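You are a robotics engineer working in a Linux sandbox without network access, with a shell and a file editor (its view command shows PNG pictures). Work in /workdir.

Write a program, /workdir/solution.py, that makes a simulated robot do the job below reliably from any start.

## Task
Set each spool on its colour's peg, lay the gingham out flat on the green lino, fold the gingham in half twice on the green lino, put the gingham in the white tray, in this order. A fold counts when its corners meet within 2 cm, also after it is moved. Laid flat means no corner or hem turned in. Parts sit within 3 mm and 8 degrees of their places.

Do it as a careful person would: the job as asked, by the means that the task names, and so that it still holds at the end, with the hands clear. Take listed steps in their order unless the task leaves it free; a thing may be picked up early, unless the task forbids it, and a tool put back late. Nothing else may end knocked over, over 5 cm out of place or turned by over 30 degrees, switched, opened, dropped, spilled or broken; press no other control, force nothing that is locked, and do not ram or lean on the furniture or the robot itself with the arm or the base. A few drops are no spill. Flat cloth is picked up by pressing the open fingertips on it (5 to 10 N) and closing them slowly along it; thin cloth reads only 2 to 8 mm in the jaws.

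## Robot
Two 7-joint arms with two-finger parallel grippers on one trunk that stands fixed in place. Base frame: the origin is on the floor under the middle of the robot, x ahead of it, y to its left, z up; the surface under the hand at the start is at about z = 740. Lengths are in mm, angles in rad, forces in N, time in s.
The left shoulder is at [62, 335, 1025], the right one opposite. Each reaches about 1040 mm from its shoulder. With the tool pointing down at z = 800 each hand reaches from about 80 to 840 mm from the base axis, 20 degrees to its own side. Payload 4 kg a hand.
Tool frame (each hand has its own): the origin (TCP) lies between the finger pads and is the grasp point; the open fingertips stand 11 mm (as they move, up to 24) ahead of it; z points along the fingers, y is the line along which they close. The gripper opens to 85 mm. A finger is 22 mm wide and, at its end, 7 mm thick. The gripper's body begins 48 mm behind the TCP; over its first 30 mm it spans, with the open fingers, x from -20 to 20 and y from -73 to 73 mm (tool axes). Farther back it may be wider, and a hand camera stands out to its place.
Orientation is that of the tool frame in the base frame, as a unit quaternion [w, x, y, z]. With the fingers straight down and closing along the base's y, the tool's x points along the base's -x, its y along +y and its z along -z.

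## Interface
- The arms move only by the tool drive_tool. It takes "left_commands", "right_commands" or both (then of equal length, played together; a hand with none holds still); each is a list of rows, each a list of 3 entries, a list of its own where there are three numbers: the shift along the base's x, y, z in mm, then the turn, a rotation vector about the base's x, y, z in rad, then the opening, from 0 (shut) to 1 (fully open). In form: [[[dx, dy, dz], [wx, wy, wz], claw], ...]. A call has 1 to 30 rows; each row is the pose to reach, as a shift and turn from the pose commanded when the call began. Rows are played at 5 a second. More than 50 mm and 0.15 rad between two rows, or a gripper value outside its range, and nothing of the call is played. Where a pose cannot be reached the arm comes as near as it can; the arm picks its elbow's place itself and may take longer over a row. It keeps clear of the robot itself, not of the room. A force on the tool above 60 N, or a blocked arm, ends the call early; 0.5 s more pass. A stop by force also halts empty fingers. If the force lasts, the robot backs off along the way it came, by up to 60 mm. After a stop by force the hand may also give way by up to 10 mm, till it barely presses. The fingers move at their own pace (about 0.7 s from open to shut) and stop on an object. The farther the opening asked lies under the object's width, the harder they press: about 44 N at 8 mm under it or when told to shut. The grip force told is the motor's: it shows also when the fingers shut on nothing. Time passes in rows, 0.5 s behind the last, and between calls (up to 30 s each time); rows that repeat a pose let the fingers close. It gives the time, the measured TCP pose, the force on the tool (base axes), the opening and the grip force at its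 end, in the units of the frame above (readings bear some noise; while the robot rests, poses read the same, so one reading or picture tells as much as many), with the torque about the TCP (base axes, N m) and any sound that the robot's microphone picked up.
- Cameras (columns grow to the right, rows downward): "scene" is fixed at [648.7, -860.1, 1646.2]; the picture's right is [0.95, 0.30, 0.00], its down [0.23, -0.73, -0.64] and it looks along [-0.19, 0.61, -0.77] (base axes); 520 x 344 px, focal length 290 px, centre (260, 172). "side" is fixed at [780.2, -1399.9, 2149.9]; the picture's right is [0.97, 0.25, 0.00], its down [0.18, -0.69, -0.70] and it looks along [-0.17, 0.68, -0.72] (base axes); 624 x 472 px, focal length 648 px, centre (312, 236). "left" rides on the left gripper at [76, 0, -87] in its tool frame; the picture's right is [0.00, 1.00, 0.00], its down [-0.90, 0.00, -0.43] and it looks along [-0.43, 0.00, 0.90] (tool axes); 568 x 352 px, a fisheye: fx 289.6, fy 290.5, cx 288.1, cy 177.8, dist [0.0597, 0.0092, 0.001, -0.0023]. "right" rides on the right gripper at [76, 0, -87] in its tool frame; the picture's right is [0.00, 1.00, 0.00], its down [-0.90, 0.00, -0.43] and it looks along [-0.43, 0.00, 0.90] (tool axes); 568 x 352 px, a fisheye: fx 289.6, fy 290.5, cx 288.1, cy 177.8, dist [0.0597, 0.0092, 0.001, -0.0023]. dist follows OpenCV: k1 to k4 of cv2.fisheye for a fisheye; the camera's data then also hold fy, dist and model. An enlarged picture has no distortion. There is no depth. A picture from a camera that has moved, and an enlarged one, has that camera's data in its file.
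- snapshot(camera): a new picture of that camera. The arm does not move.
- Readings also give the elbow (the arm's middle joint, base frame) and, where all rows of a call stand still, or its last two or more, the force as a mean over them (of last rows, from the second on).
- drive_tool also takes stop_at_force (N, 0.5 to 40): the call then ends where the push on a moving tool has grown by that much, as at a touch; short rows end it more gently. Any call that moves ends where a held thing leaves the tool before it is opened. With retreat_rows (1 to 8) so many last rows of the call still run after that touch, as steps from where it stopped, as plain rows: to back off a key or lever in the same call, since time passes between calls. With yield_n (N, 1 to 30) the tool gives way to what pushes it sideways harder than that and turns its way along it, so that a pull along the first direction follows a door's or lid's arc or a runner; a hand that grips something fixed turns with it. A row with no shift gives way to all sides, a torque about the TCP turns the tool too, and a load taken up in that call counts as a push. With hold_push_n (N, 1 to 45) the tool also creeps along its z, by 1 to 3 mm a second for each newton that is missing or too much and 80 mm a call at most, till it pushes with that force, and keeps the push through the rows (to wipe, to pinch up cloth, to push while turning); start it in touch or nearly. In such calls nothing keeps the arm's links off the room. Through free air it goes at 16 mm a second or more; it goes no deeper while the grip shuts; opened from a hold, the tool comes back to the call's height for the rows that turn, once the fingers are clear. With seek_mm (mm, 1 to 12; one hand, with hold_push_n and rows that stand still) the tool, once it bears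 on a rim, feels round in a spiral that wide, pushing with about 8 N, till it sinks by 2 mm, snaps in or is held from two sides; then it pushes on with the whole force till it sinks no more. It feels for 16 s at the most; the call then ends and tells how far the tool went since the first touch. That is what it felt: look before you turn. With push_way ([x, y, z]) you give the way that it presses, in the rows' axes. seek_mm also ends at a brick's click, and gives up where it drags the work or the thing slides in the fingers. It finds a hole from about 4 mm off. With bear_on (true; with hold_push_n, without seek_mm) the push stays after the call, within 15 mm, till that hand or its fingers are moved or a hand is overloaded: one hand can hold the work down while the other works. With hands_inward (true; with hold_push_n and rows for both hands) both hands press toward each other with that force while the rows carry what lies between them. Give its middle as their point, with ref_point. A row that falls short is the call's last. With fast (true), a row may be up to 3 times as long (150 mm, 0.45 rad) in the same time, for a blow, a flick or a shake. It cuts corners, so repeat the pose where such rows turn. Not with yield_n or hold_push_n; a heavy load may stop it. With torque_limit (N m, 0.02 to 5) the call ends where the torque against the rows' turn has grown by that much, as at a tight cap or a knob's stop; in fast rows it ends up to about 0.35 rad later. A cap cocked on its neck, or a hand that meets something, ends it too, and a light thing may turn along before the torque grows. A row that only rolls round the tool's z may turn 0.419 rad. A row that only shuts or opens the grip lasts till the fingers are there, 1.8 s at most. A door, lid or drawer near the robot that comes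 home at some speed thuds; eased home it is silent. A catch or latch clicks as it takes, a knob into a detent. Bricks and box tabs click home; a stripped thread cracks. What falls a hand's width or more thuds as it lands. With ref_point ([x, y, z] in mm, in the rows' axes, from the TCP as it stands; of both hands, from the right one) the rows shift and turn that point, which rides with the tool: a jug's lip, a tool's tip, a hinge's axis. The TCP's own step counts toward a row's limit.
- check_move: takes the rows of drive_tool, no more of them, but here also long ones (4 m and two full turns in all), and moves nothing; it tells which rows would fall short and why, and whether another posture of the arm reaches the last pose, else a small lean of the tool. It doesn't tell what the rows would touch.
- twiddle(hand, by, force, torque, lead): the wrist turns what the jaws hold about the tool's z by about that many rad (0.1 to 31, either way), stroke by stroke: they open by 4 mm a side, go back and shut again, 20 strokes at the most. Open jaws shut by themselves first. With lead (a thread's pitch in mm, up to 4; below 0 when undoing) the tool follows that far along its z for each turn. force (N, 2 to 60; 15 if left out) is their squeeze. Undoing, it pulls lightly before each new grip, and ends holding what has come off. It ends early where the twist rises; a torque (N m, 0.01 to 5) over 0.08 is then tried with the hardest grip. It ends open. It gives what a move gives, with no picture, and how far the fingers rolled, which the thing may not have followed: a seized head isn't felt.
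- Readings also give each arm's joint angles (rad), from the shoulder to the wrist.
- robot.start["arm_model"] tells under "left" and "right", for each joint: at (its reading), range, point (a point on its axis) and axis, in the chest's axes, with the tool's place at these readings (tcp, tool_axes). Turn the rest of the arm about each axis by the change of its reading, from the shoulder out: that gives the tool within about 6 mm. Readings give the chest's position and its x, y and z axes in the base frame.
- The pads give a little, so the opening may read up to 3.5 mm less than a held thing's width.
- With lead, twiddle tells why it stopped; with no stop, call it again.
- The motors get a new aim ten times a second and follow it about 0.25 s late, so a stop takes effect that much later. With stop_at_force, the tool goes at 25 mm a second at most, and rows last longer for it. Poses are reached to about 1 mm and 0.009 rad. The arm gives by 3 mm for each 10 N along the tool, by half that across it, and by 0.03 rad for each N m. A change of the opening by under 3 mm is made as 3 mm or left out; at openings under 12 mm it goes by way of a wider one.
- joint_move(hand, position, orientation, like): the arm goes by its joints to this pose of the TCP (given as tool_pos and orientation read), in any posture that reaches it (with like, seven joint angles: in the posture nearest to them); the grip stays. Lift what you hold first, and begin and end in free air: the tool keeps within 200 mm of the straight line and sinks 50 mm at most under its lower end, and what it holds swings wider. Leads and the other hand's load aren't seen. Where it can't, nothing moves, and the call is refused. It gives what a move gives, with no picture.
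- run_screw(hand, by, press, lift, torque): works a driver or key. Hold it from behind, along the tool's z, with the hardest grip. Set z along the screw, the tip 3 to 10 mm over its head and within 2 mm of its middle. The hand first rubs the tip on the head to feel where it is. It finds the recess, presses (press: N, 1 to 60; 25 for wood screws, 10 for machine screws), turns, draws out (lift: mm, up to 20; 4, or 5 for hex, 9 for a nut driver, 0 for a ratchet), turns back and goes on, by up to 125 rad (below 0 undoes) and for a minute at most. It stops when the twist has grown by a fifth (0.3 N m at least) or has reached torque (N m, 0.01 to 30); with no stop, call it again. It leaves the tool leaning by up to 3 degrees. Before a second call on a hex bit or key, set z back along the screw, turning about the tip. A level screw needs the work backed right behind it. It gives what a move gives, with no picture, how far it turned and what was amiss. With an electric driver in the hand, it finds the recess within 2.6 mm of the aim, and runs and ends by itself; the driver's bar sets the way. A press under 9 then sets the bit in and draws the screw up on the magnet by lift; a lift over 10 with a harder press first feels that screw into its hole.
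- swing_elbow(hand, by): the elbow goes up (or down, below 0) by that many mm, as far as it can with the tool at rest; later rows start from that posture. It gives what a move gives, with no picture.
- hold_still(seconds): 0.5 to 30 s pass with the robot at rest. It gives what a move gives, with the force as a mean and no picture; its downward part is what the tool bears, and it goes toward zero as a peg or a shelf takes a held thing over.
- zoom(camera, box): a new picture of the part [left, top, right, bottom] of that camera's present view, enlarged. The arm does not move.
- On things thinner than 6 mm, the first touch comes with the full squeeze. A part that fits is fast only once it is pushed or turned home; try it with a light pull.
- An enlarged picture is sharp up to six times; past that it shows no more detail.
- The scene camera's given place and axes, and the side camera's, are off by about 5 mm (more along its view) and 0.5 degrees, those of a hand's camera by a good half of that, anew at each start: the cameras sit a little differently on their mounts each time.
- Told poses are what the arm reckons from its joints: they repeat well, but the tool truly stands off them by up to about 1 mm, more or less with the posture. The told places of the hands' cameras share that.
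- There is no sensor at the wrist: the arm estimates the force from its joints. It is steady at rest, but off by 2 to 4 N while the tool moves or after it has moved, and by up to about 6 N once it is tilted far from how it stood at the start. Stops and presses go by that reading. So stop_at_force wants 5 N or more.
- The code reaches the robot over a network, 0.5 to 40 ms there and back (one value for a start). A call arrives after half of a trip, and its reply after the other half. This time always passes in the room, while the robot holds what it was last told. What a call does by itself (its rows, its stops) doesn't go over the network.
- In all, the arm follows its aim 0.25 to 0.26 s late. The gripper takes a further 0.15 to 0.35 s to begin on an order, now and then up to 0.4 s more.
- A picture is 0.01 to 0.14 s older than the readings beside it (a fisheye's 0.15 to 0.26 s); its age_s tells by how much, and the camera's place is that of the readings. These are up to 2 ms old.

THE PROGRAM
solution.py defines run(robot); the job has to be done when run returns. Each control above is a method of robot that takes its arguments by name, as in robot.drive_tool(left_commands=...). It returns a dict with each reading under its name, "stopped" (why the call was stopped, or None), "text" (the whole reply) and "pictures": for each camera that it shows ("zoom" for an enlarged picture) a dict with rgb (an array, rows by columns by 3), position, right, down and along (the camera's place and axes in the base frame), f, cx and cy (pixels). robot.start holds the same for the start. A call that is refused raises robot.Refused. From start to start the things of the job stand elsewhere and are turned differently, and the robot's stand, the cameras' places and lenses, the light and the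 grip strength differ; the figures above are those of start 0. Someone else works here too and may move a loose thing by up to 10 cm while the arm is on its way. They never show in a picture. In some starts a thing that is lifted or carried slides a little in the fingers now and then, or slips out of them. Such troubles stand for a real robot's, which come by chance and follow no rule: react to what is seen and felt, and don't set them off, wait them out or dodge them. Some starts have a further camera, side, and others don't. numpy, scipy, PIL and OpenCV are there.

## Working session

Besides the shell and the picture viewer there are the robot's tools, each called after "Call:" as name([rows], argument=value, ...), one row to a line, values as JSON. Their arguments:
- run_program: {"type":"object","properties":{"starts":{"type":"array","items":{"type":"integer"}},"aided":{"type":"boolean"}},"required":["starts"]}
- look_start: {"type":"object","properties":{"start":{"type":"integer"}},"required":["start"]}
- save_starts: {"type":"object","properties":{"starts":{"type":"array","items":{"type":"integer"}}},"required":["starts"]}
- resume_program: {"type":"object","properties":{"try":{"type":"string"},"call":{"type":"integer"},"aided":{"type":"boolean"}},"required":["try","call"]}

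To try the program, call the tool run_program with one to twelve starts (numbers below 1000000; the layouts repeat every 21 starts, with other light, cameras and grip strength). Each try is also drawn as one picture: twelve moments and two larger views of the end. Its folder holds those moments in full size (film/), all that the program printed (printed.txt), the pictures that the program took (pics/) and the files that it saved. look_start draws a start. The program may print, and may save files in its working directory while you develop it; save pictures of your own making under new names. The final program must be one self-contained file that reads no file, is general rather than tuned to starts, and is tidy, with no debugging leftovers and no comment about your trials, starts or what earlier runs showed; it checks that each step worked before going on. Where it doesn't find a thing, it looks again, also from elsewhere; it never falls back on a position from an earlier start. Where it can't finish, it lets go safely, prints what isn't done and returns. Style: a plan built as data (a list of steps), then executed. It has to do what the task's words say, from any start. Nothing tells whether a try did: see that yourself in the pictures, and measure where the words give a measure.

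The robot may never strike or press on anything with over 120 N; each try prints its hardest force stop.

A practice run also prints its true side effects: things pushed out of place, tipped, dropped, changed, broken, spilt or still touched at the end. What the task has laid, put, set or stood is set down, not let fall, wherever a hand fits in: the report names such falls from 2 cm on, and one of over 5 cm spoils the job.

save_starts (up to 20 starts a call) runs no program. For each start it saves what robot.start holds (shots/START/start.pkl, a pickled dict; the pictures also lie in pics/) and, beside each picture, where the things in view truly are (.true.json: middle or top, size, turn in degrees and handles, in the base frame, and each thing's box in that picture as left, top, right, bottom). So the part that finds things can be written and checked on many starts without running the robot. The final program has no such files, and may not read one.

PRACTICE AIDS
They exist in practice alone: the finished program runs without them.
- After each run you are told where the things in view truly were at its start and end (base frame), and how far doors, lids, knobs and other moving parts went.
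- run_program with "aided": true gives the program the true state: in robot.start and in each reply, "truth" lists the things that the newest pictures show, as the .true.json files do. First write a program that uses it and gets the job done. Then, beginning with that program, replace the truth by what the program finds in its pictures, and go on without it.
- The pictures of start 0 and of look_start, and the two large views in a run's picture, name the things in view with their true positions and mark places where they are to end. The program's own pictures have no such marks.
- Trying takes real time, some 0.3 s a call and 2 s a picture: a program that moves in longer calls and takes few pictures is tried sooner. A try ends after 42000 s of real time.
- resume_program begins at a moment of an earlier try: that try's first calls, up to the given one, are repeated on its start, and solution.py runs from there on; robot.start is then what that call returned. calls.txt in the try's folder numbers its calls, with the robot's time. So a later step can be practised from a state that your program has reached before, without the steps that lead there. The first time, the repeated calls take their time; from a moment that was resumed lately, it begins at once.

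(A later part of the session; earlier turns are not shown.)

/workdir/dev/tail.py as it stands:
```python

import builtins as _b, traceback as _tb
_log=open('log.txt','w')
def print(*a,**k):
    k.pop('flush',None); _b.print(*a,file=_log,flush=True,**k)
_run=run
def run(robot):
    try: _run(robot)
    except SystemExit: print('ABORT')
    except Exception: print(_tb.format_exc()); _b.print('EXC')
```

```bash
cd /workdir && ls && ls dev && cat dev/mk.sh && wc -l dev/*.py solution.py
```

```text
__pycache__
dev
pics
runs
shots
solution.py
start0
summ.py
summ2.py
view
base.py
bench.py
cal.py
cal2.py
cal3.py
clog.py
cloth.py
cloth_v1.py
cs.py
dbg.py
e1.py
e10.py
e11.py
e12.py
e13.py
e14.py
e15.py
e16.py
e17.py
e18.py
e19.py
e2.py
e20.py
e21.py
e3.py
e4.py
e5.py
e6.py
e7.py
e8.py
e9.py
log.py
mk.sh
mont.py
motion.py
pj.py
see.py
seecloth.py
seecloth_v1.py
show.sh
spools.py
t1.py
t2.py
t3.py
tail.py
x.py
#!/bin/bash
cd /workdir; f=""; for n in "$@"; do f="$f dev/$n.py"; done
cat $f dev/tail.py > solution.py && python3 -m py_compile solution.py && date
    78 dev/base.py
   154 dev/bench.py
    25 dev/cal.py
    50 dev/cal2.py
    41 dev/cal3.py
    24 dev/clog.py
   295 dev/cloth.py
   257 dev/cloth_v1.py
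    38 dev/cs.py
    63 dev/dbg.py
    26 dev/e1.py
    20 dev/e10.py
    17 dev/e11.py
     6 dev/e12.py
    11 dev/e13.py
    14 dev/e14.py
    31 dev/e15.py
    16 dev/e16.py
    30 dev/e17.py
    18 dev/e18.py
    19 dev/e19.py
    21 dev/e2.py
    25 dev/e20.py
    10 dev/e21.py
    24 dev/e3.py
    25 dev/e4.py
    24 dev/e5.py
    25 dev/e6.py
    26 dev/e7.py
    13 dev/e8.py
    16 dev/e9.py
    29 dev/log.py
    19 dev/mont.py
   183 dev/motion.py
     6 dev/pj.py
   286 dev/see.py
   102 dev/seecloth.py
    61 dev/seecloth_v1.py
   263 dev/spools.py
    18 dev/t1.py
     6 dev/t2.py
    20 dev/t3.py
    10 dev/tail.py
    13 dev/x.py
  1357 solution.py
  3815 total
```

```bash
cd /workdir && cat dev/motion.py dev/bench.py
```

```text
import itertools

import cv2
import numpy as np
from scipy.spatial.transform import Rotation

HANDS = ("left", "right")
SHOULDER = {"left": np.array([62.0, 335.0, 1025.0]), "right": np.array([62.0, -335.0, 1025.0])}
UPPER_ARM, FOREARM, HAND_LENGTH = 421.0, 314.0, 310.0
FULL_OPENING = 85.0
DOWN = np.diag([-1.0, 1.0, -1.0])
CAMERA_AT = np.array([76.0, 0.0, -87.0])
UP = np.array([0.0, 0.0, 1.0])


def norm(v):
    return float(np.linalg.norm(v))


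def unit(v):
    v = np.asarray(v, float)
    return v / max(norm(v), 1e-9)


def at(xy, z):
    return np.array([xy[0], xy[1], z], float)


def heading(v):
    return float(np.arctan2(v[1], v[0]))


def toward(angle):
    return np.array([np.cos(angle), np.sin(angle)])


def across(v):
    return np.array([-v[1], v[0]], float)


def wrap(angle, period=2 * np.pi):
    return (angle + period / 2) % period - period / 2


def rotation(vector):
    return Rotation.from_rotvec(vector).as_matrix()


def other(hand):
    return HANDS[hand == "left"]


def side_of(hand):
    return np.sign(SHOULDER[hand][1])


def tip_ahead(width):
    """How far the fingertips stand ahead of the TCP at this opening."""
    return float(np.sqrt(57.15 ** 2 - (width / 2 - 4.9) ** 2) - 32.8)


class Pose:
    """A hand's place, its yaw (not wrapped), the way and angle its tips lean, and its opening."""

    def __init__(self, p, yaw, lean=(0.0, 0.0), width=FULL_OPENING):
        self.p, self.yaw = np.array(p, float), float(yaw)
        self.lean, self.width = np.array(lean, float), float(width)

    @property
    def axes(self):
        return rotation([self.lean[1], -self.lean[0], 0]) @ rotation([0, 0, self.yaw]) @ DOWN

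    def but(self, **changes):
        return Pose(**{**vars(self), **changes})

    def shifted(self, shift):
        return self.but(p=self.p + shift)

    def blend(self, goal, t):
        return Pose(**{k: v + t * (vars(goal)[k] - v) for k, v in vars(self).items()})


def split_axes(axes):
    """The yaw and lean of a tool frame."""
    z = axes[:, 2]
    lean = unit(z[:2]) * np.arccos(np.clip(-z[2], -1, 1))
    upright = rotation([lean[1], -lean[0], 0]).T @ axes
    return heading(-upright[:, 0]), lean


def mid_yaw(hand, p):
    """The yaw at which the wrist's last joint stands in the middle of its range."""
    return heading(np.asarray(p)[:2] - SHOULDER[hand][:2]) + np.pi


def easy_yaw(hand, p, yaw, period=np.pi):
    """Of the yaws that are alike, the one that leaves the wrist most room."""
    middle = mid_yaw(hand, p)
    return middle + wrap(yaw - middle, period)


def in_reach(hand, pose, margin=30.0):
    z = pose.axes[:, 2]
    arm = pose.p - HAND_LENGTH * z - SHOULDER[hand]
    d = norm(arm)
    if not 265 < d < UPPER_ARM + FOREARM - margin:
        return False
    along = (d * d + UPPER_ARM ** 2 - FOREARM ** 2) / (2 * d)
    elbow = along * arm / d + np.sqrt(UPPER_ARM ** 2 - along ** 2) * unit(UP - arm * arm[2] / d ** 2)
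    return unit(arm - elbow) @ z > np.cos(1.9)


def reachable(hand, pose):
    """The pose, with the tips leaning away from the shoulder as far as the arm needs."""
    outward = unit(pose.p[:2] - SHOULDER[hand][:2])
    for angle in np.arange(0, 1.3, 0.03):
        trial = pose.but(lean=pose.lean + angle * outward)
        if in_reach(hand, trial):
            return trial
    return pose


class Arms:
    """Moves the hands through absolute poses."""

    def __init__(self, robot):
        self.robot, self.last = robot, robot.start
        self.asked = {h: 0.0 if self.last[h + "_finger_force"] > 5 else self.opening(h) for h in HANDS}

    def opening(self, hand):
        return min(float(self.last[hand + "_gripper_width"]), FULL_OPENING)

    def force(self, hand):
        return np.array(self.last[hand + "_force"], float)

    def pose(self, hand):
        w, x, y, z = self.last[hand + "_orientation"]
        yaw, lean = split_axes(Rotation.from_quat([x, y, z, w]).as_matrix())
        p = self.last[hand + "_tool_pos"]
        roll = self.last[hand + "_joint angles"][6] * (1 if hand == "left" else -1)
        guess = mid_yaw(hand, p) - roll
        return Pose(p, guess + wrap(yaw - guess), lean, self.asked[hand])

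    def move(self, paths, step=45.0, turn=0.14, **options):
        """Takes each hand through its list of poses; the lists are equally long and played together."""
        now = {h: self.pose(h) for h in paths}
        rows = {h: [] for h in paths}
        for goals in zip(*paths.values()):
            legs = [(now[h], goal) for h, goal in zip(paths, goals)]
            count = max(self.rows_needed(a, b, step, turn) for a, b in legs)
            for h, (a, b) in zip(paths, legs):
                rows[h] += [a.blend(b, (i + 1) / count) for i in range(count)]
                now[h] = b
        for first in range(0, len(next(iter(rows.values()))), 30):
            part = {h: rows[h][first:first + 30] for h in paths}
            self.last = self.robot.drive_tool(**{h + "_commands": self.encode(h, part[h]) for h in paths}, **options)
            self.asked.update({h: part[h][-1].width for h in paths})
            if self.last["stopped"]:
                return False
            if "hold_push_n" not in options and any(norm(self.pose(h).p - part[h][-1].p) > 8 for h in paths):
                return False
        return True

    @staticmethod
    def rows_needed(a, b, step, turn):
        tilt, roll = norm(b.lean - a.lean), abs(b.yaw - a.yaw)
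        upright = max(norm(a.lean), norm(b.lean)) < 0.5
        angle = np.hypot(tilt, roll) * 1.05 if upright else tilt + roll
        return int(max(1, np.ceil(norm(b.p - a.p) / step), np.ceil(angle / turn)))

    def encode(self, hand, poses):
        base = self.pose(hand)
        return [[(q.p - base.p).tolist(), Rotation.from_matrix(q.axes @ base.axes.T).as_rotvec().tolist(),
                 float(np.clip(q.width / FULL_OPENING, 0, 1))] for q in poses]

    def go(self, hand, *poses, **options):
        return self.move({hand: poses}, **options)

    def grip(self, widths):
        self.move({h: [self.pose(h).but(width=w)] for h, w in widths.items()})

    def rest(self, seconds=0.5):
        self.last = self.robot.hold_still(seconds=seconds)


# ---------------------------------------------------------------- the hands at the table

LOOK_LEAN = 0.245
CLEAR_Z = TABLE + 125
HOME_POSTURE = [-0.3, 0.25, -0.25, 1.55, 0.05, 1.38, 0.0]


class Trouble(Exception):
    """A move or a grip did not go as it should."""


def hand_shape(pose):
    """Balls (x, y, z, radius) that fill the hand."""
    half, tip = pose.width / 2, tip_ahead(pose.width)
    finger = [(x, half + 4.5, tip - back, 4.5) for x in (-7, 0, 7) for back in (4.5, 12)]
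    finger += [(x, half + 8, tip - back, 8) for x in (-4, 4) for back in (22, 34)]
    finger += [(0, half + 16, -28, 16), (0, 25 + half / 2, -55, 22)]
    body = [(0, 0, -70, 25), (0, 0, -105, 45), (0, 0, -150, 48), (0, 0, -200, 48), (0, 0, -260, 50),
            (76, 0, -98, 28), (50, 0, -125, 28), (-45, 0, -135, 26)]
    balls = np.concatenate([finger, np.array(finger) * [1, -1, 1, 1], body])
    return np.column_stack([pose.p + balls[:, :3] @ pose.axes.T, balls[:, 3]])


def clearance(view, levels, pose):
    """The hand's least distance from the things in levels, which maps a height to the distance from those that high."""
    balls, least = hand_shape(pose), 1e3
    for height, distance in levels.items():
        over = np.maximum(balls[:, 2] - height, 0)
        low = over < balls[:, 3]
        if low.any():
            least = min(least, (view.at(distance, balls[low, :2]) - np.sqrt(balls[low, 3] ** 2 - over[low] ** 2)).min())
    return least


def eye_pose(hand, xy, height, yaw=None, width=FULL_OPENING):
    """The pose in which the hand's camera looks down on this place from that height over the table."""
    yaw = mid_yaw(hand, xy) if yaw is None else easy_yaw(hand, xy, yaw)
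    pose = Pose((0, 0, 0), yaw, -LOOK_LEAN * toward(yaw), width)
    pose = pose.but(p=at(xy, TABLE + height) - pose.axes @ CAMERA_AT)
    wrist = pose.p - HAND_LENGTH * pose.axes[:, 2] - SHOULDER[hand]
    return pose.shifted(unit(wrist) * (np.clip(norm(wrist), 285, 690) - norm(wrist)))


def parked(hand):
    place = np.array([400.0, side_of(hand) * 480, TABLE + 330])
    return Pose(place, mid_yaw(hand, place))


class Bench:
    """The robot's hands and cameras, and what they have seen of the table."""

    def __init__(self, robot):
        self.robot, self.arms = robot, Arms(robot)
        self.offsets = {hand: np.zeros(3) for hand in HANDS}
        self.overview, self.table = [], None

    def move(self, paths, **options):
        if not self.arms.move(paths, **options):
            raise Trouble(self.arms.last["stopped"] or "a pose is out of reach")

    def go(self, hand, *poses, **options):
        self.move({hand: poses}, **options)

    def travel(self, hand, goal, height=CLEAR_Z):
        """Goes to the goal by a way that stays over what is on the table."""
        now = self.arms.pose(hand)
        rise, fall = (pose.but(p=at(pose.p, max(pose.p[2], height))) for pose in (now, goal))
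        steps = [rise] if now.p[2] < height - 5 else []
        steps += [within_reach(hand, rise.blend(fall, t)) for t in (0.25, 0.5, 0.75)] + [fall]
        if goal.p[2] < height:
            steps += [fall.blend(goal, t) for t in (0.4, 0.7, 0.88, 1)]
        self.go(hand, *steps)

    def travel_both(self, goals):
        """Takes the hands to their goals together, over what is on the table."""
        paths = {}
        for hand, goal in goals.items():
            rise, fall = (pose.but(p=at(pose.p, max(pose.p[2], CLEAR_Z))) for pose in (self.arms.pose(hand), goal))
            paths[hand] = [within_reach(hand, rise.blend(fall, t)) for t in (0, 0.25, 0.5, 0.75)]
            paths[hand] += [fall, fall.blend(goal, 0.5), fall.blend(goal, 0.85), goal]
        self.move(paths)

    def picture(self, hand, box=ABOVE_FINGERS):
        self.arms.rest()
        return Picture(self.robot.zoom(camera=hand, box=list(box))["pictures"]["zoom"], self.offsets[hand])

    def look(self, hand, xy, height, yaw=None, box=ABOVE_FINGERS):
        self.travel(hand, eye_pose(hand, xy, height, yaw))
        return self.picture(hand, box)

    def park(self, hand):
        """Takes the hand out of the other one's way."""
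        if norm(self.arms.pose(hand).p - parked(hand).p) > 20:
            self.travel(hand, parked(hand))

    def go_home(self):
        """Parks both hands, each arm with its elbow up and a little outward."""
        for hand in sorted(HANDS, key=lambda h: self.arms.pose(h).p[0]):
            pose = parked(hand)
            x, y, z, w = Rotation.from_matrix(pose.axes).as_quat()
            try:
                self.arms.last = self.robot.joint_move(hand=hand, position=pose.p.tolist(), orientation=[w, x, y, z],
                                                       like=HOME_POSTURE)
            except self.robot.Refused:
                self.arms.go(hand, pose)

    def look_with_both(self, places, height):
        """A wide picture from each hand, the cameras on the inner side."""
        self.travel_both({hand: eye_pose(hand, xy, height, np.pi / 2 + np.pi * (hand == "right"))
                          for hand, xy in zip(HANDS, places)})
        return [self.picture(hand, WIDE) for hand in HANDS]

    def survey(self):
        """Looks the whole table over and finds the lino."""
        self.map_table(self.look_with_both(((530, 330), (530, -230)), 500) +
                       self.look_with_both(((530, 50), (530, -510)), 500))

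    def calibrate(self):
        """Measures where the hands' cameras sit, against bare lino."""
        for hand in HANDS:
            self.park(other(hand))
            reach = np.linalg.norm(self.table.xy - SHOULDER[hand][:2], axis=-1)
            aim = self.free_place(self.table, (480, 0), (reach < 570) & (self.table.xy[..., 0] > 380)) + [60, 0]
            self.travel(hand, Pose(at(aim, TABLE + 130), easy_yaw(hand, aim, np.pi, 2 * np.pi)))
            self.offsets[hand] = camera_offset(self.picture(hand, FINGERTIPS))
        for hand, picture in zip(itertools.cycle(HANDS), self.overview):
            picture.eye = picture.eye + self.offsets[hand] @ picture.axes
        self.map_table(self.overview)
        self.park("right")

    def map_table(self, pictures):
        self.overview, self.table = pictures, Map(pictures, TABLE, (540, -85), np.array([400, 640]), 2.0)
        view = self.table
        patches = view.outlines(view.grown(view.grown(view.lino, -8), 8))
        if not patches or area(patches[0]) < 300 ** 2:
            raise Trouble("the green lino is not in sight")
        self.lino = view.filled(hull(patches[0]))

    def on_lino(self, xy, margin=0.0):
        return self.table.at(self.table.grown(self.lino, margin), xy) > 0.5

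    def free_place(self, view, near, allowed, ignored=False):
        """A place on the lino with plenty of room round it, drawn toward near."""
        bare = view.grown(view.grown(view.lino | ignored, 3), -3) & self.on_lino(view.xy)
        merit = np.minimum(view.distance(~bare), 130) - 0.15 * np.linalg.norm(view.xy - near, axis=-1)
        return view.xy[np.unravel_index(np.where(allowed, merit, -1e4).argmax(), merit.shape)]


def within_reach(hand, pose):
    """The pose, raised if that takes the wrist far enough from the shoulder."""
    wrist = pose.p - HAND_LENGTH * pose.axes[:, 2] - SHOULDER[hand]
    return pose.shifted(UP * max(np.sqrt(max(275 ** 2 - wrist[:2] @ wrist[:2], 0)) - wrist[2], 0) * (norm(wrist) < 275))
```

```bash
cd /workdir && cat dev/cloth.py dev/seecloth.py
```

```text
# ---------------------------------------------------------------- the cloth

PINCH_WIDTH, PINCH_PUSH = 40.0, 6.0
INWARD_DRAG, SMOOTH = 24.0, True
GOOD_CORNER = 0.3


def yaw_along(hand, way):
    """The yaw at which the fingers close along this way, so that it points to the other hand at a yaw of pi."""
    return np.pi + wrap(heading(way) + side_of(hand) * np.pi / 2)


def over_table(xy, yaw, width=PINCH_WIDTH):
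    return Pose(at(xy, TABLE + tip_ahead(width) + 7), yaw, width=width)


def hem_pose(hand, hem):
    """The pose just over the cloth in which the fingers close along the hem."""
    return over_table(hem.xy + FROM_HEM * hem.inward, yaw_along(hand, hem.along))


def can_pinch(hand, pose):
    return in_reach(hand, pose, 20) and abs(pose.yaw - mid_yaw(hand, pose.p)) < 2.6


def arms_apart(poses):
    """How far each hand is from the other arm, seen from above."""
    return min(np.linalg.norm(np.linspace(SHOULDER[hand], poses[hand].p, 40)[:, :2] - poses[other(hand)].p[:2], axis=1).min()
               for hand in HANDS)


class Cloth:
    """Spreads the gingham, folds it and puts it in the tray."""

    def __init__(self, bench):
        self.bench, self.arms, self.place = bench, bench.arms, None

    def choose_place(self):
        """Finds the middle of the widest strip of free lino."""
        view = self.bench.table
        bare = view.grown(view.grown(view.lino | view.grown(view.gingham(), 12), 12), -12)
        ys, x = view.xy[:, 0, 1], 510.0
        blocked = ys[np.any(~bare & (abs(view.xy[..., 0] - x) < SIDE / 2), 1)]
        room = abs(ys[:, None] - blocked).min(1) - SIDE / 2
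        best = np.argmax(np.minimum(room, 50) - 0.1 * abs(ys))
        self.place = np.array([x, ys[best]])
        self.far_end = min(view.xy[self.bench.lino, 0].max() - 45, 780)
        print("place", self.place, room[best], self.far_end)

    def read(self, pictures, middle, half=330):
        view = Map(pictures, TABLE + 2, middle, half)
        outlines = view.outlines(view.gingham())
        if not outlines or area(outlines[0]) < 50 ** 2:
            raise Trouble("the gingham is not in sight")
        corners = find_corners(view, outlines[0])
        show(view, outlines[0], corners)
        return outlines[0], corners

    def inspect(self):
        """The cloth's outline and corners, seen with both hands."""
        return self.read(self.bench.look_with_both([self.place + [0, 115 * side_of(h)] for h in HANDS], 470), self.place)

    def press(self, hands, push):
        self.arms.move({hand: [self.arms.pose(hand).shifted(-4 * UP)] * 4 for hand in hands}, hold_push_n=push)

    def pinch(self, poses, slack=0.0):
        """Presses the open fingertips on the cloth, gathers some slack between the hands, shuts and lifts a little."""
        arms = self.arms
        self.bench.travel_both(poses)
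        self.press(poses, PINCH_PUSH)
        if slack:
            arms.move({hand: [arms.pose(hand).shifted(slack * unit(poses[other(hand)].p - poses[hand].p))]
                       for hand in poses}, step=8, hold_push_n=PINCH_PUSH)
        arms.move({hand: [arms.pose(hand).but(width=0)] for hand in poses}, hold_push_n=PINCH_PUSH)
        self.bench.move({hand: [arms.pose(hand).shifted(25 * UP)] for hand in poses})
        state("pinched")
        self.check_hold(poses)

    def check_hold(self, hands):
        if any(self.arms.opening(hand) < 0.7 for hand in hands):
            raise Trouble("the cloth is not in the fingers")

    def take_hems(self, hems):
        """Looks at each hand's place on a hem from close by and pinches it."""
        self.bench.travel_both({hand: eye_pose(hand, hem.xy, 240, hem_pose(hand, hem).yaw) for hand, hem in hems.items()})
        poses = {}
        for hand, hem in hems.items():
            found = [h for c in self.read([self.bench.picture(hand)], hem.xy, 130)[1] for h in c.hems
                     if norm(h.xy - hem.xy) < 25 and h.along @ hem.along > 0.7]
            if not found:
                raise Trouble("a corner is no longer where it was seen")
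            poses[hand] = hem_pose(hand, min(found, key=lambda h: norm(h.xy - hem.xy)))
        self.pinch(poses, (PINCH_WIDTH / 2 + 2) * (len(poses) - 1))

    def release(self, hands):
        self.arms.grip({hand: PINCH_WIDTH for hand in hands})
        self.bench.move({hand: [self.arms.pose(hand).shifted(55 * UP)] for hand in hands}, step=20)
        state("released")

    def let_go(self):
        """Lowers whatever the hands still hold, opens them and lifts them clear."""
        for hand in HANDS:
            if self.arms.asked[hand] == 0:
                if self.arms.opening(hand) > 0.7:
                    now = self.arms.pose(hand)
                    self.arms.go(hand, reachable(hand, now.but(p=at(now.p, min(now.p[2], TABLE + 105)))), step=30)
                self.arms.grip({hand: 50})
        for hand in HANDS:
            now = self.arms.pose(hand)
            self.arms.go(hand, within_reach(hand, now.but(p=at(now.p, max(now.p[2], CLEAR_Z + 100)))))
        self.bench.go_home()

    def lane(self, hand):
        return self.place + [-200, -130 * side_of(hand)], self.place + [165, 25 + 180 * side_of(hand)]

    def trail(self, hand):
        """Lifts the held cloth till it hangs free and lays it out behind the hand."""
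        self.bench.park(other(hand))
        first, last = self.lane(hand)
        now, yaw = self.arms.pose(hand), yaw_along(hand, first - last)
        lift = [now.but(p=at(now.p, TABLE + 200)), Pose(at((now.p[:2] + self.place) / 2, TABLE + 450), now.yaw, width=0),
                Pose(at(first, TABLE + 470), yaw, width=0)]
        self.bench.go(hand, *[reachable(hand, pose) for pose in lift], step=35)
        self.arms.rest(1.0)
        lay = [Pose(at(first + t * (last - first), TABLE + z), yaw, width=0) for t, z in ((0.35, 300), (0.7, 130), (1, 60))]
        self.bench.go(hand, *[reachable(hand, pose) for pose in lay], step=28)
        state("trailed")
        self.check_hold([hand])

    def shake_out(self, outline):
        """Takes the heap by its top and draws it out, so that a corner trails behind."""
        middle = centroid(outline)
        hand = min(HANDS, key=lambda h: norm(middle - SHOULDER[h][:2]))
        self.bench.park(other(hand))
        for height in (50, 36):
            pose = reachable(hand, Pose(at(middle, TABLE + height), mid_yaw(hand, middle), width=50))
            self.bench.travel(hand, pose)
            self.arms.grip({hand: 0})
            state("heap")
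            if self.arms.opening(hand) > 1:
                break
        else:
            self.pinch({hand: reachable(hand, over_table(middle, mid_yaw(hand, middle)))})
        self.trail(hand)
        return hand

    def abreast(self, middle, z, gap, yaws=None, turn=np.pi / 2):
        """Poses of the shut hands that far apart on a level line."""
        poses = {hand: Pose(at(middle + side_of(hand) * gap / 2 * toward(turn), TABLE + z),
                            yaws[hand] if yaws else np.pi, width=0) for hand in HANDS}
        return {hand: reachable(hand, within_reach(hand, pose)) for hand, pose in poses.items()}

    def move_abreast(self, stages, **options):
        self.bench.move({hand: [stage[hand] for stage in stages] for hand in HANDS}, **options)

    def gap(self):
        return norm(self.arms.pose("left").p - self.arms.pose("right").p)

    def hang(self, goal, height, yaws=None):
        """Lifts the cloth by both hands and brings them side by side over the goal."""
        now = {hand: self.arms.pose(hand) for hand in HANDS}
        line, middle = now["left"].p - now["right"].p, (now["left"].p + now["right"].p)[:2] / 2
        turn = wrap(np.pi / 2 - heading(line))
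        self.move_abreast([self.abreast(middle + t * (goal - middle), z * height, norm(line[:2]) - 4,
                                        {h: now[h].yaw + t * ((yaws[h] if yaws else np.pi) - now[h].yaw) for h in HANDS},
                                        heading(line) + t * turn)
                           for t, z in ((0, 0.33), (0.2, 0.66), (0.5, 0.95), (0.75, 1), (1, 1))], step=35)

    def draw_taut(self, middle, height, most):
        """Draws the hands apart till the cloth between them is taut; tells how far apart they are then."""
        for _ in range(4):
            goal = self.abreast(middle, height, max(self.gap(), most))
            free = self.arms.move({hand: [goal[hand]] for hand in HANDS}, stop_at_force=7)
            pull = (self.arms.force("right") - self.arms.force("left"))[1] / 2
            print("  stretch", round(self.gap()), round(pull, 1))
            if free or pull > 2.5:
                break
        state("taut")
        self.check_hold(HANDS)
        return self.gap() - (0 if free else 7)

    def spread(self, way, most):
        """Hangs the cloth between the hands and lays it down behind them, going that way along x."""
        end = self.place[0] + way * (SIDE / 2 - FROM_HEM - 8)
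        start = np.clip(end - way * 470, 205, self.far_end)
        self.hang(np.array([start, self.place[1]]), 385)
        gap = self.draw_taut(np.array([start, self.place[1]]), 385, most)
        aside = max(gap - SIDE, 0) / 2
        self.move_abreast([self.abreast(np.array([x, self.place[1] + y]), z, gap) for x, y, z in
                           ((start, 0, 368), (start + way * 100, 0, 316), (end - way * 45, aside, 64), (end, aside, 59))],
                          step=25)
        state("laid")
        return gap

    def smooth_out(self, way, gap):
        """Lowers the held hem so that its ends fall outward, and strokes the two pleats flat."""
        arms = self.arms
        middle = self.place + [way * (SIDE / 2 - FROM_HEM), 0]
        self.move_abreast([self.abreast(middle, 29, gap - 2 * INWARD_DRAG)], step=12)
        state("lowered")
        if not SMOOTH:
            return self.release(HANDS)
        self.press(HANDS, 4)
        outward = INWARD_DRAG + PINCH_WIDTH / 2 - 2
        arms.move({hand: [arms.pose(hand).but(width=PINCH_WIDTH).shifted([0, side_of(hand) * outward, 0])]
                   for hand in HANDS}, step=8, hold_push_n=4)
        self.bench.move({hand: [arms.pose(hand).shifted(55 * UP)] for hand in HANDS}, step=20)
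        state("smoothed")

    def next_corner(self, holder, aim):
        """Takes, with the free hand, the best corner of the cloth that trails behind the holder."""
        free, held = other(holder), self.arms.pose(holder)
        yaw = yaw_along(free, held.p[:2] - aim)
        options = []
        for corner in self.read([self.bench.look(free, aim, 430, yaw + np.pi / 2, WIDE)], aim, 300)[1]:
            distance = norm(corner.xy - held.p[:2])
            for hem in corner.hems:
                pose = hem_pose(free, hem)
                if can_pinch(free, pose) and arms_apart({free: pose, holder: held}) > 165:
                    merit = min(corner.quality, 0.45) + 0.2 * (240 < distance < 345) * (corner.quality > 0.15)
                    options.append((merit + distance / 4000 + 0.02 * hem.along @ unit(held.p[:2] - hem.xy), corner, hem))
        if not options:
            raise Trouble("no second corner is free")
        _, corner, hem = max(options, key=lambda option: option[0])
        print("  next", corner.xy, round(corner.quality, 2), round(norm(corner.xy - held.p[:2])))
        self.take_hems({free: hem})
        return corner

    def open_out(self, holder, by_corner):
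        """Opens the trailing cloth out, taking corner after corner with the free hand till two of them share a hem."""
        aim = np.mean(self.lane(holder), 0) + [-50, -45 * side_of(holder)]
        for _ in range(5):
            self.next_corner(holder, aim)
            if by_corner:
                gap = self.spread(1, 440)
                if gap < 350:
                    break
                aim = self.place + [-40, 0]
            self.release([holder])
            holder = other(holder)
            if not by_corner:
                self.trail(holder)
                by_corner, aim = True, np.mean(self.lane(holder), 0) + [-50, -45 * side_of(holder)]
        self.release([hand for hand in HANDS if self.arms.asked[hand] == 0])

    def best_pair(self, outline, corners):
        """Places near the ends of one hem that the hands can take together; or None."""
        pairs, open_share = [], area(outline) / SIDE ** 2
        for left, right in itertools.permutations(corners, 2):
            line, hems = left.xy - right.xy, {"left": left.hem_toward(right.xy), "right": right.hem_toward(left.xy)}
            poses = {hand: hem_pose(hand, hem) for hand, hem in hems.items()}
            shared = min(hems["right"].along @ unit(line), -hems["left"].along @ unit(line),
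                         hems["left"].inward @ hems["right"].inward) > 0.85
            quality = min(left.quality, right.quality)
            if shared and 270 < norm(line) < SIDE + 20 and unit(line)[1] > 0.6 and (quality > 0.2 or open_share > 0.65) \
                    and all(can_pinch(hand, poses[hand]) for hand in HANDS):
                pairs.append((quality + min(norm(line), SIDE) / 100 + 0.3 * self.last_way * hems["left"].inward[0], hems))
        return max(pairs, key=lambda pair: pair[0])[1] if pairs else None

    def lay_flat(self):
        self.bench.survey()
        self.choose_place()
        self.last_way = 1
        outline, corners = self.read(self.bench.overview, (540, -85), np.array([400, 640]))
        for _ in range(14):
            sheet = Sheet(outline)
            print("  sheet", sheet.sides, round(sheet.flaw, 1), round(sheet.area / SIDE ** 2, 3), sheet.is_flat())
            if sheet.is_flat() and ENOUGH():
                return sheet
            pair = self.best_pair(outline, corners)
            singles = [(hand, hem) for c in corners if c.quality > GOOD_CORNER for hem in c.hems
                       for hand in sorted(HANDS, key=lambda h: -side_of(h) * (c.xy - self.place)[1])
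                       if can_pinch(hand, hem_pose(hand, hem))]
            try:
                if pair:
                    self.last_way = way = -np.sign(pair["left"].inward[0])
                    self.take_hems(pair)
                    self.smooth_out(way, self.spread(way, self.gap() + 25))
                elif singles:
                    hand, hem = singles[0]
                    self.bench.park(other(hand))
                    self.take_hems({hand: hem})
                    self.trail(hand)
                    self.open_out(hand, True)
                    self.last_way = 1
                else:
                    self.open_out(self.shake_out(outline), False)
                    self.last_way = 1
            except Trouble as trouble:
                print(f"gingham: {trouble}; looking again")
                self.let_go()
            outline, corners = self.inspect()
        raise Trouble("the gingham does not lie flat")


# ---------------------------------------------------------------- finding the cloth

SIDE, CHECK = 360.0, 20.5
FROM_SIDE, FROM_HEM = 45.0, 10.0


class Hem:
    """A place at the cloth's edge, the way the edge runs there and the way into the cloth."""

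    def __init__(self, xy, along, inward):
        self.xy, self.along, self.inward = xy, along, inward


class Corner:
    """A tip of an outline, the edges a little way from it, and how much it looks like a flat true corner (0 to 1)."""

    def __init__(self, xy, hems, quality):
        self.xy, self.hems, self.quality = xy, hems, quality

    def hem_toward(self, xy):
        return max(self.hems, key=lambda hem: hem.along @ (xy - self.xy))


def evenly(outline):
    """The outline as smooth points a millimetre apart, counterclockwise."""
    closed = np.vstack([outline, outline[:1]])
    closed[:-1] = np.mean([np.roll(outline, k, 0) for k in range(-2, 3)], 0)
    closed[-1] = closed[0]
    run = np.concatenate([[0], np.cumsum(np.linalg.norm(np.diff(closed, axis=0), axis=1))])
    points = np.column_stack([np.interp(np.arange(0, run[-1]), run, closed[:, i]) for i in (0, 1)])
    return points if cv2.contourArea(points.astype(np.float32), oriented=True) > 0 else points[::-1]


def fit_edge(points):
    """The middle of the points, the way they run and how far they stray from that line."""
    middle = points.mean(0)
    _, spread, axes = np.linalg.svd(points - middle, full_matrices=False)
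    return middle, axes[0] * np.sign(axes[0] @ (points[-1] - points[0])), spread[1] / np.sqrt(len(points))


def crossing(a, e, b, f):
    """Where the line through a along e meets the line through b along f."""
    return a + e * np.linalg.lstsq(np.column_stack([e, -f]), b - a, rcond=None)[0][0]


def checks_along(view, xy, edges):
    """The share of the pattern at a corner that is made up of stripes along its two edges."""
    places = lattice(*[np.arange(3, 3 + 2 * CHECK)] * 2)
    tint = view.at(np.log(view.rgb[..., 0] / view.rgb[..., 2]), xy + places @ np.array(edges))
    tint -= tint.mean()
    powers = [max(abs(np.mean(tint * np.exp(2j * np.pi * places[:, i] / (CHECK * k)))) ** 2 for k in (0.94, 1, 1.06))
              for i in (0, 1)]
    return 4 * np.sqrt(powers[0] * powers[1]) / max(tint.var(), 1e-4)


def find_corners(view, outline):
    """The outline's tips, those most like a true corner first."""
    points = evenly(outline)
    ahead, behind = (np.roll(points, k, 0) - points for k in (-22, 22))
    angle = np.arctan2(ahead[:, 0] * behind[:, 1] - ahead[:, 1] * behind[:, 0], np.sum(ahead * behind, 1)) % (2 * np.pi)
    sharpest = np.min([np.roll(angle, k) for k in range(-22, 23)], 0)
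    corners = []
    for i in np.flatnonzero((angle <= sharpest) & (angle < 2.4)):
        def edges(first, last):
            return [fit_edge(points[(i + s * np.arange(first, last)) % len(points)]) for s in (1, -1)]

        (a, e, stray_e), (b, f, stray_f) = edges(7, 44)
        meet = crossing(a, e, b, f)
        blunt = np.linalg.norm(points - meet, axis=1).min()
        xy = meet if blunt < 7 else points[i]
        shape = np.exp(-(e @ f / 0.45) ** 2 - (max(stray_e, stray_f) / 2.5) ** 2 - (max(blunt - 2.5, 0) / 5) ** 2)
        beside = lattice([-9], np.arange(-9, 30, 3))
        free = view.at(view.seen & (view.warmth < 0.11), xy + np.vstack([beside, beside[:, ::-1]]) @ np.array([e, f]))
        hems = [Hem(middle + way * (FROM_SIDE - (middle - xy) @ way), way, s * across(way))
                for s, (middle, way, _) in zip((1, -1), edges(20, 75))]
        corners.append(Corner(xy, hems, shape * free.mean() ** 2 * checks_along(view, xy, (e, f))))
    return sorted(corners, key=lambda corner: -corner.quality)


class Sheet:
    """The four-sided figure that fits an outline, and how far the outline falls short of it."""

    def __init__(self, outline):
        points = evenly(outline)
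        corners = cv2.boxPoints(cv2.minAreaRect(points.astype(np.float32))).astype(float)
        corners = np.array(sorted(corners, key=lambda corner: heading(corner - points.mean(0))))
        for band in (40, 15, 8):
            lines = []
            for a, b in zip(corners, np.roll(corners, -1, 0)):
                along, inside = (points - a) @ (b - a) / norm(b - a) ** 2, (points - a) @ across(unit(b - a))
                near = (abs(along - 0.5) < 0.42) & (abs(inside) < band)
                lines.append(fit_edge(points[near])[:2] if near.sum() > 30 else (a, unit(b - a)))
            corners = np.array([crossing(*lines[i - 1], *lines[i]) for i in range(4)])
        self.corners, self.middle, self.area = corners, corners.mean(0), area(outline)
        self.sides = np.linalg.norm(np.roll(corners, -1, 0) - corners, axis=1)
        rims = [np.linspace(corners[i - 1], corners[i], 80) for i in range(4)]
        self.flaw = -min(cv2.pointPolygonTest(points.astype(np.float32), tuple(p), True) for p in np.vstack(rims))

    def is_flat(self):
        return self.sides.min() > SIDE - 11 and self.flaw < 8
```

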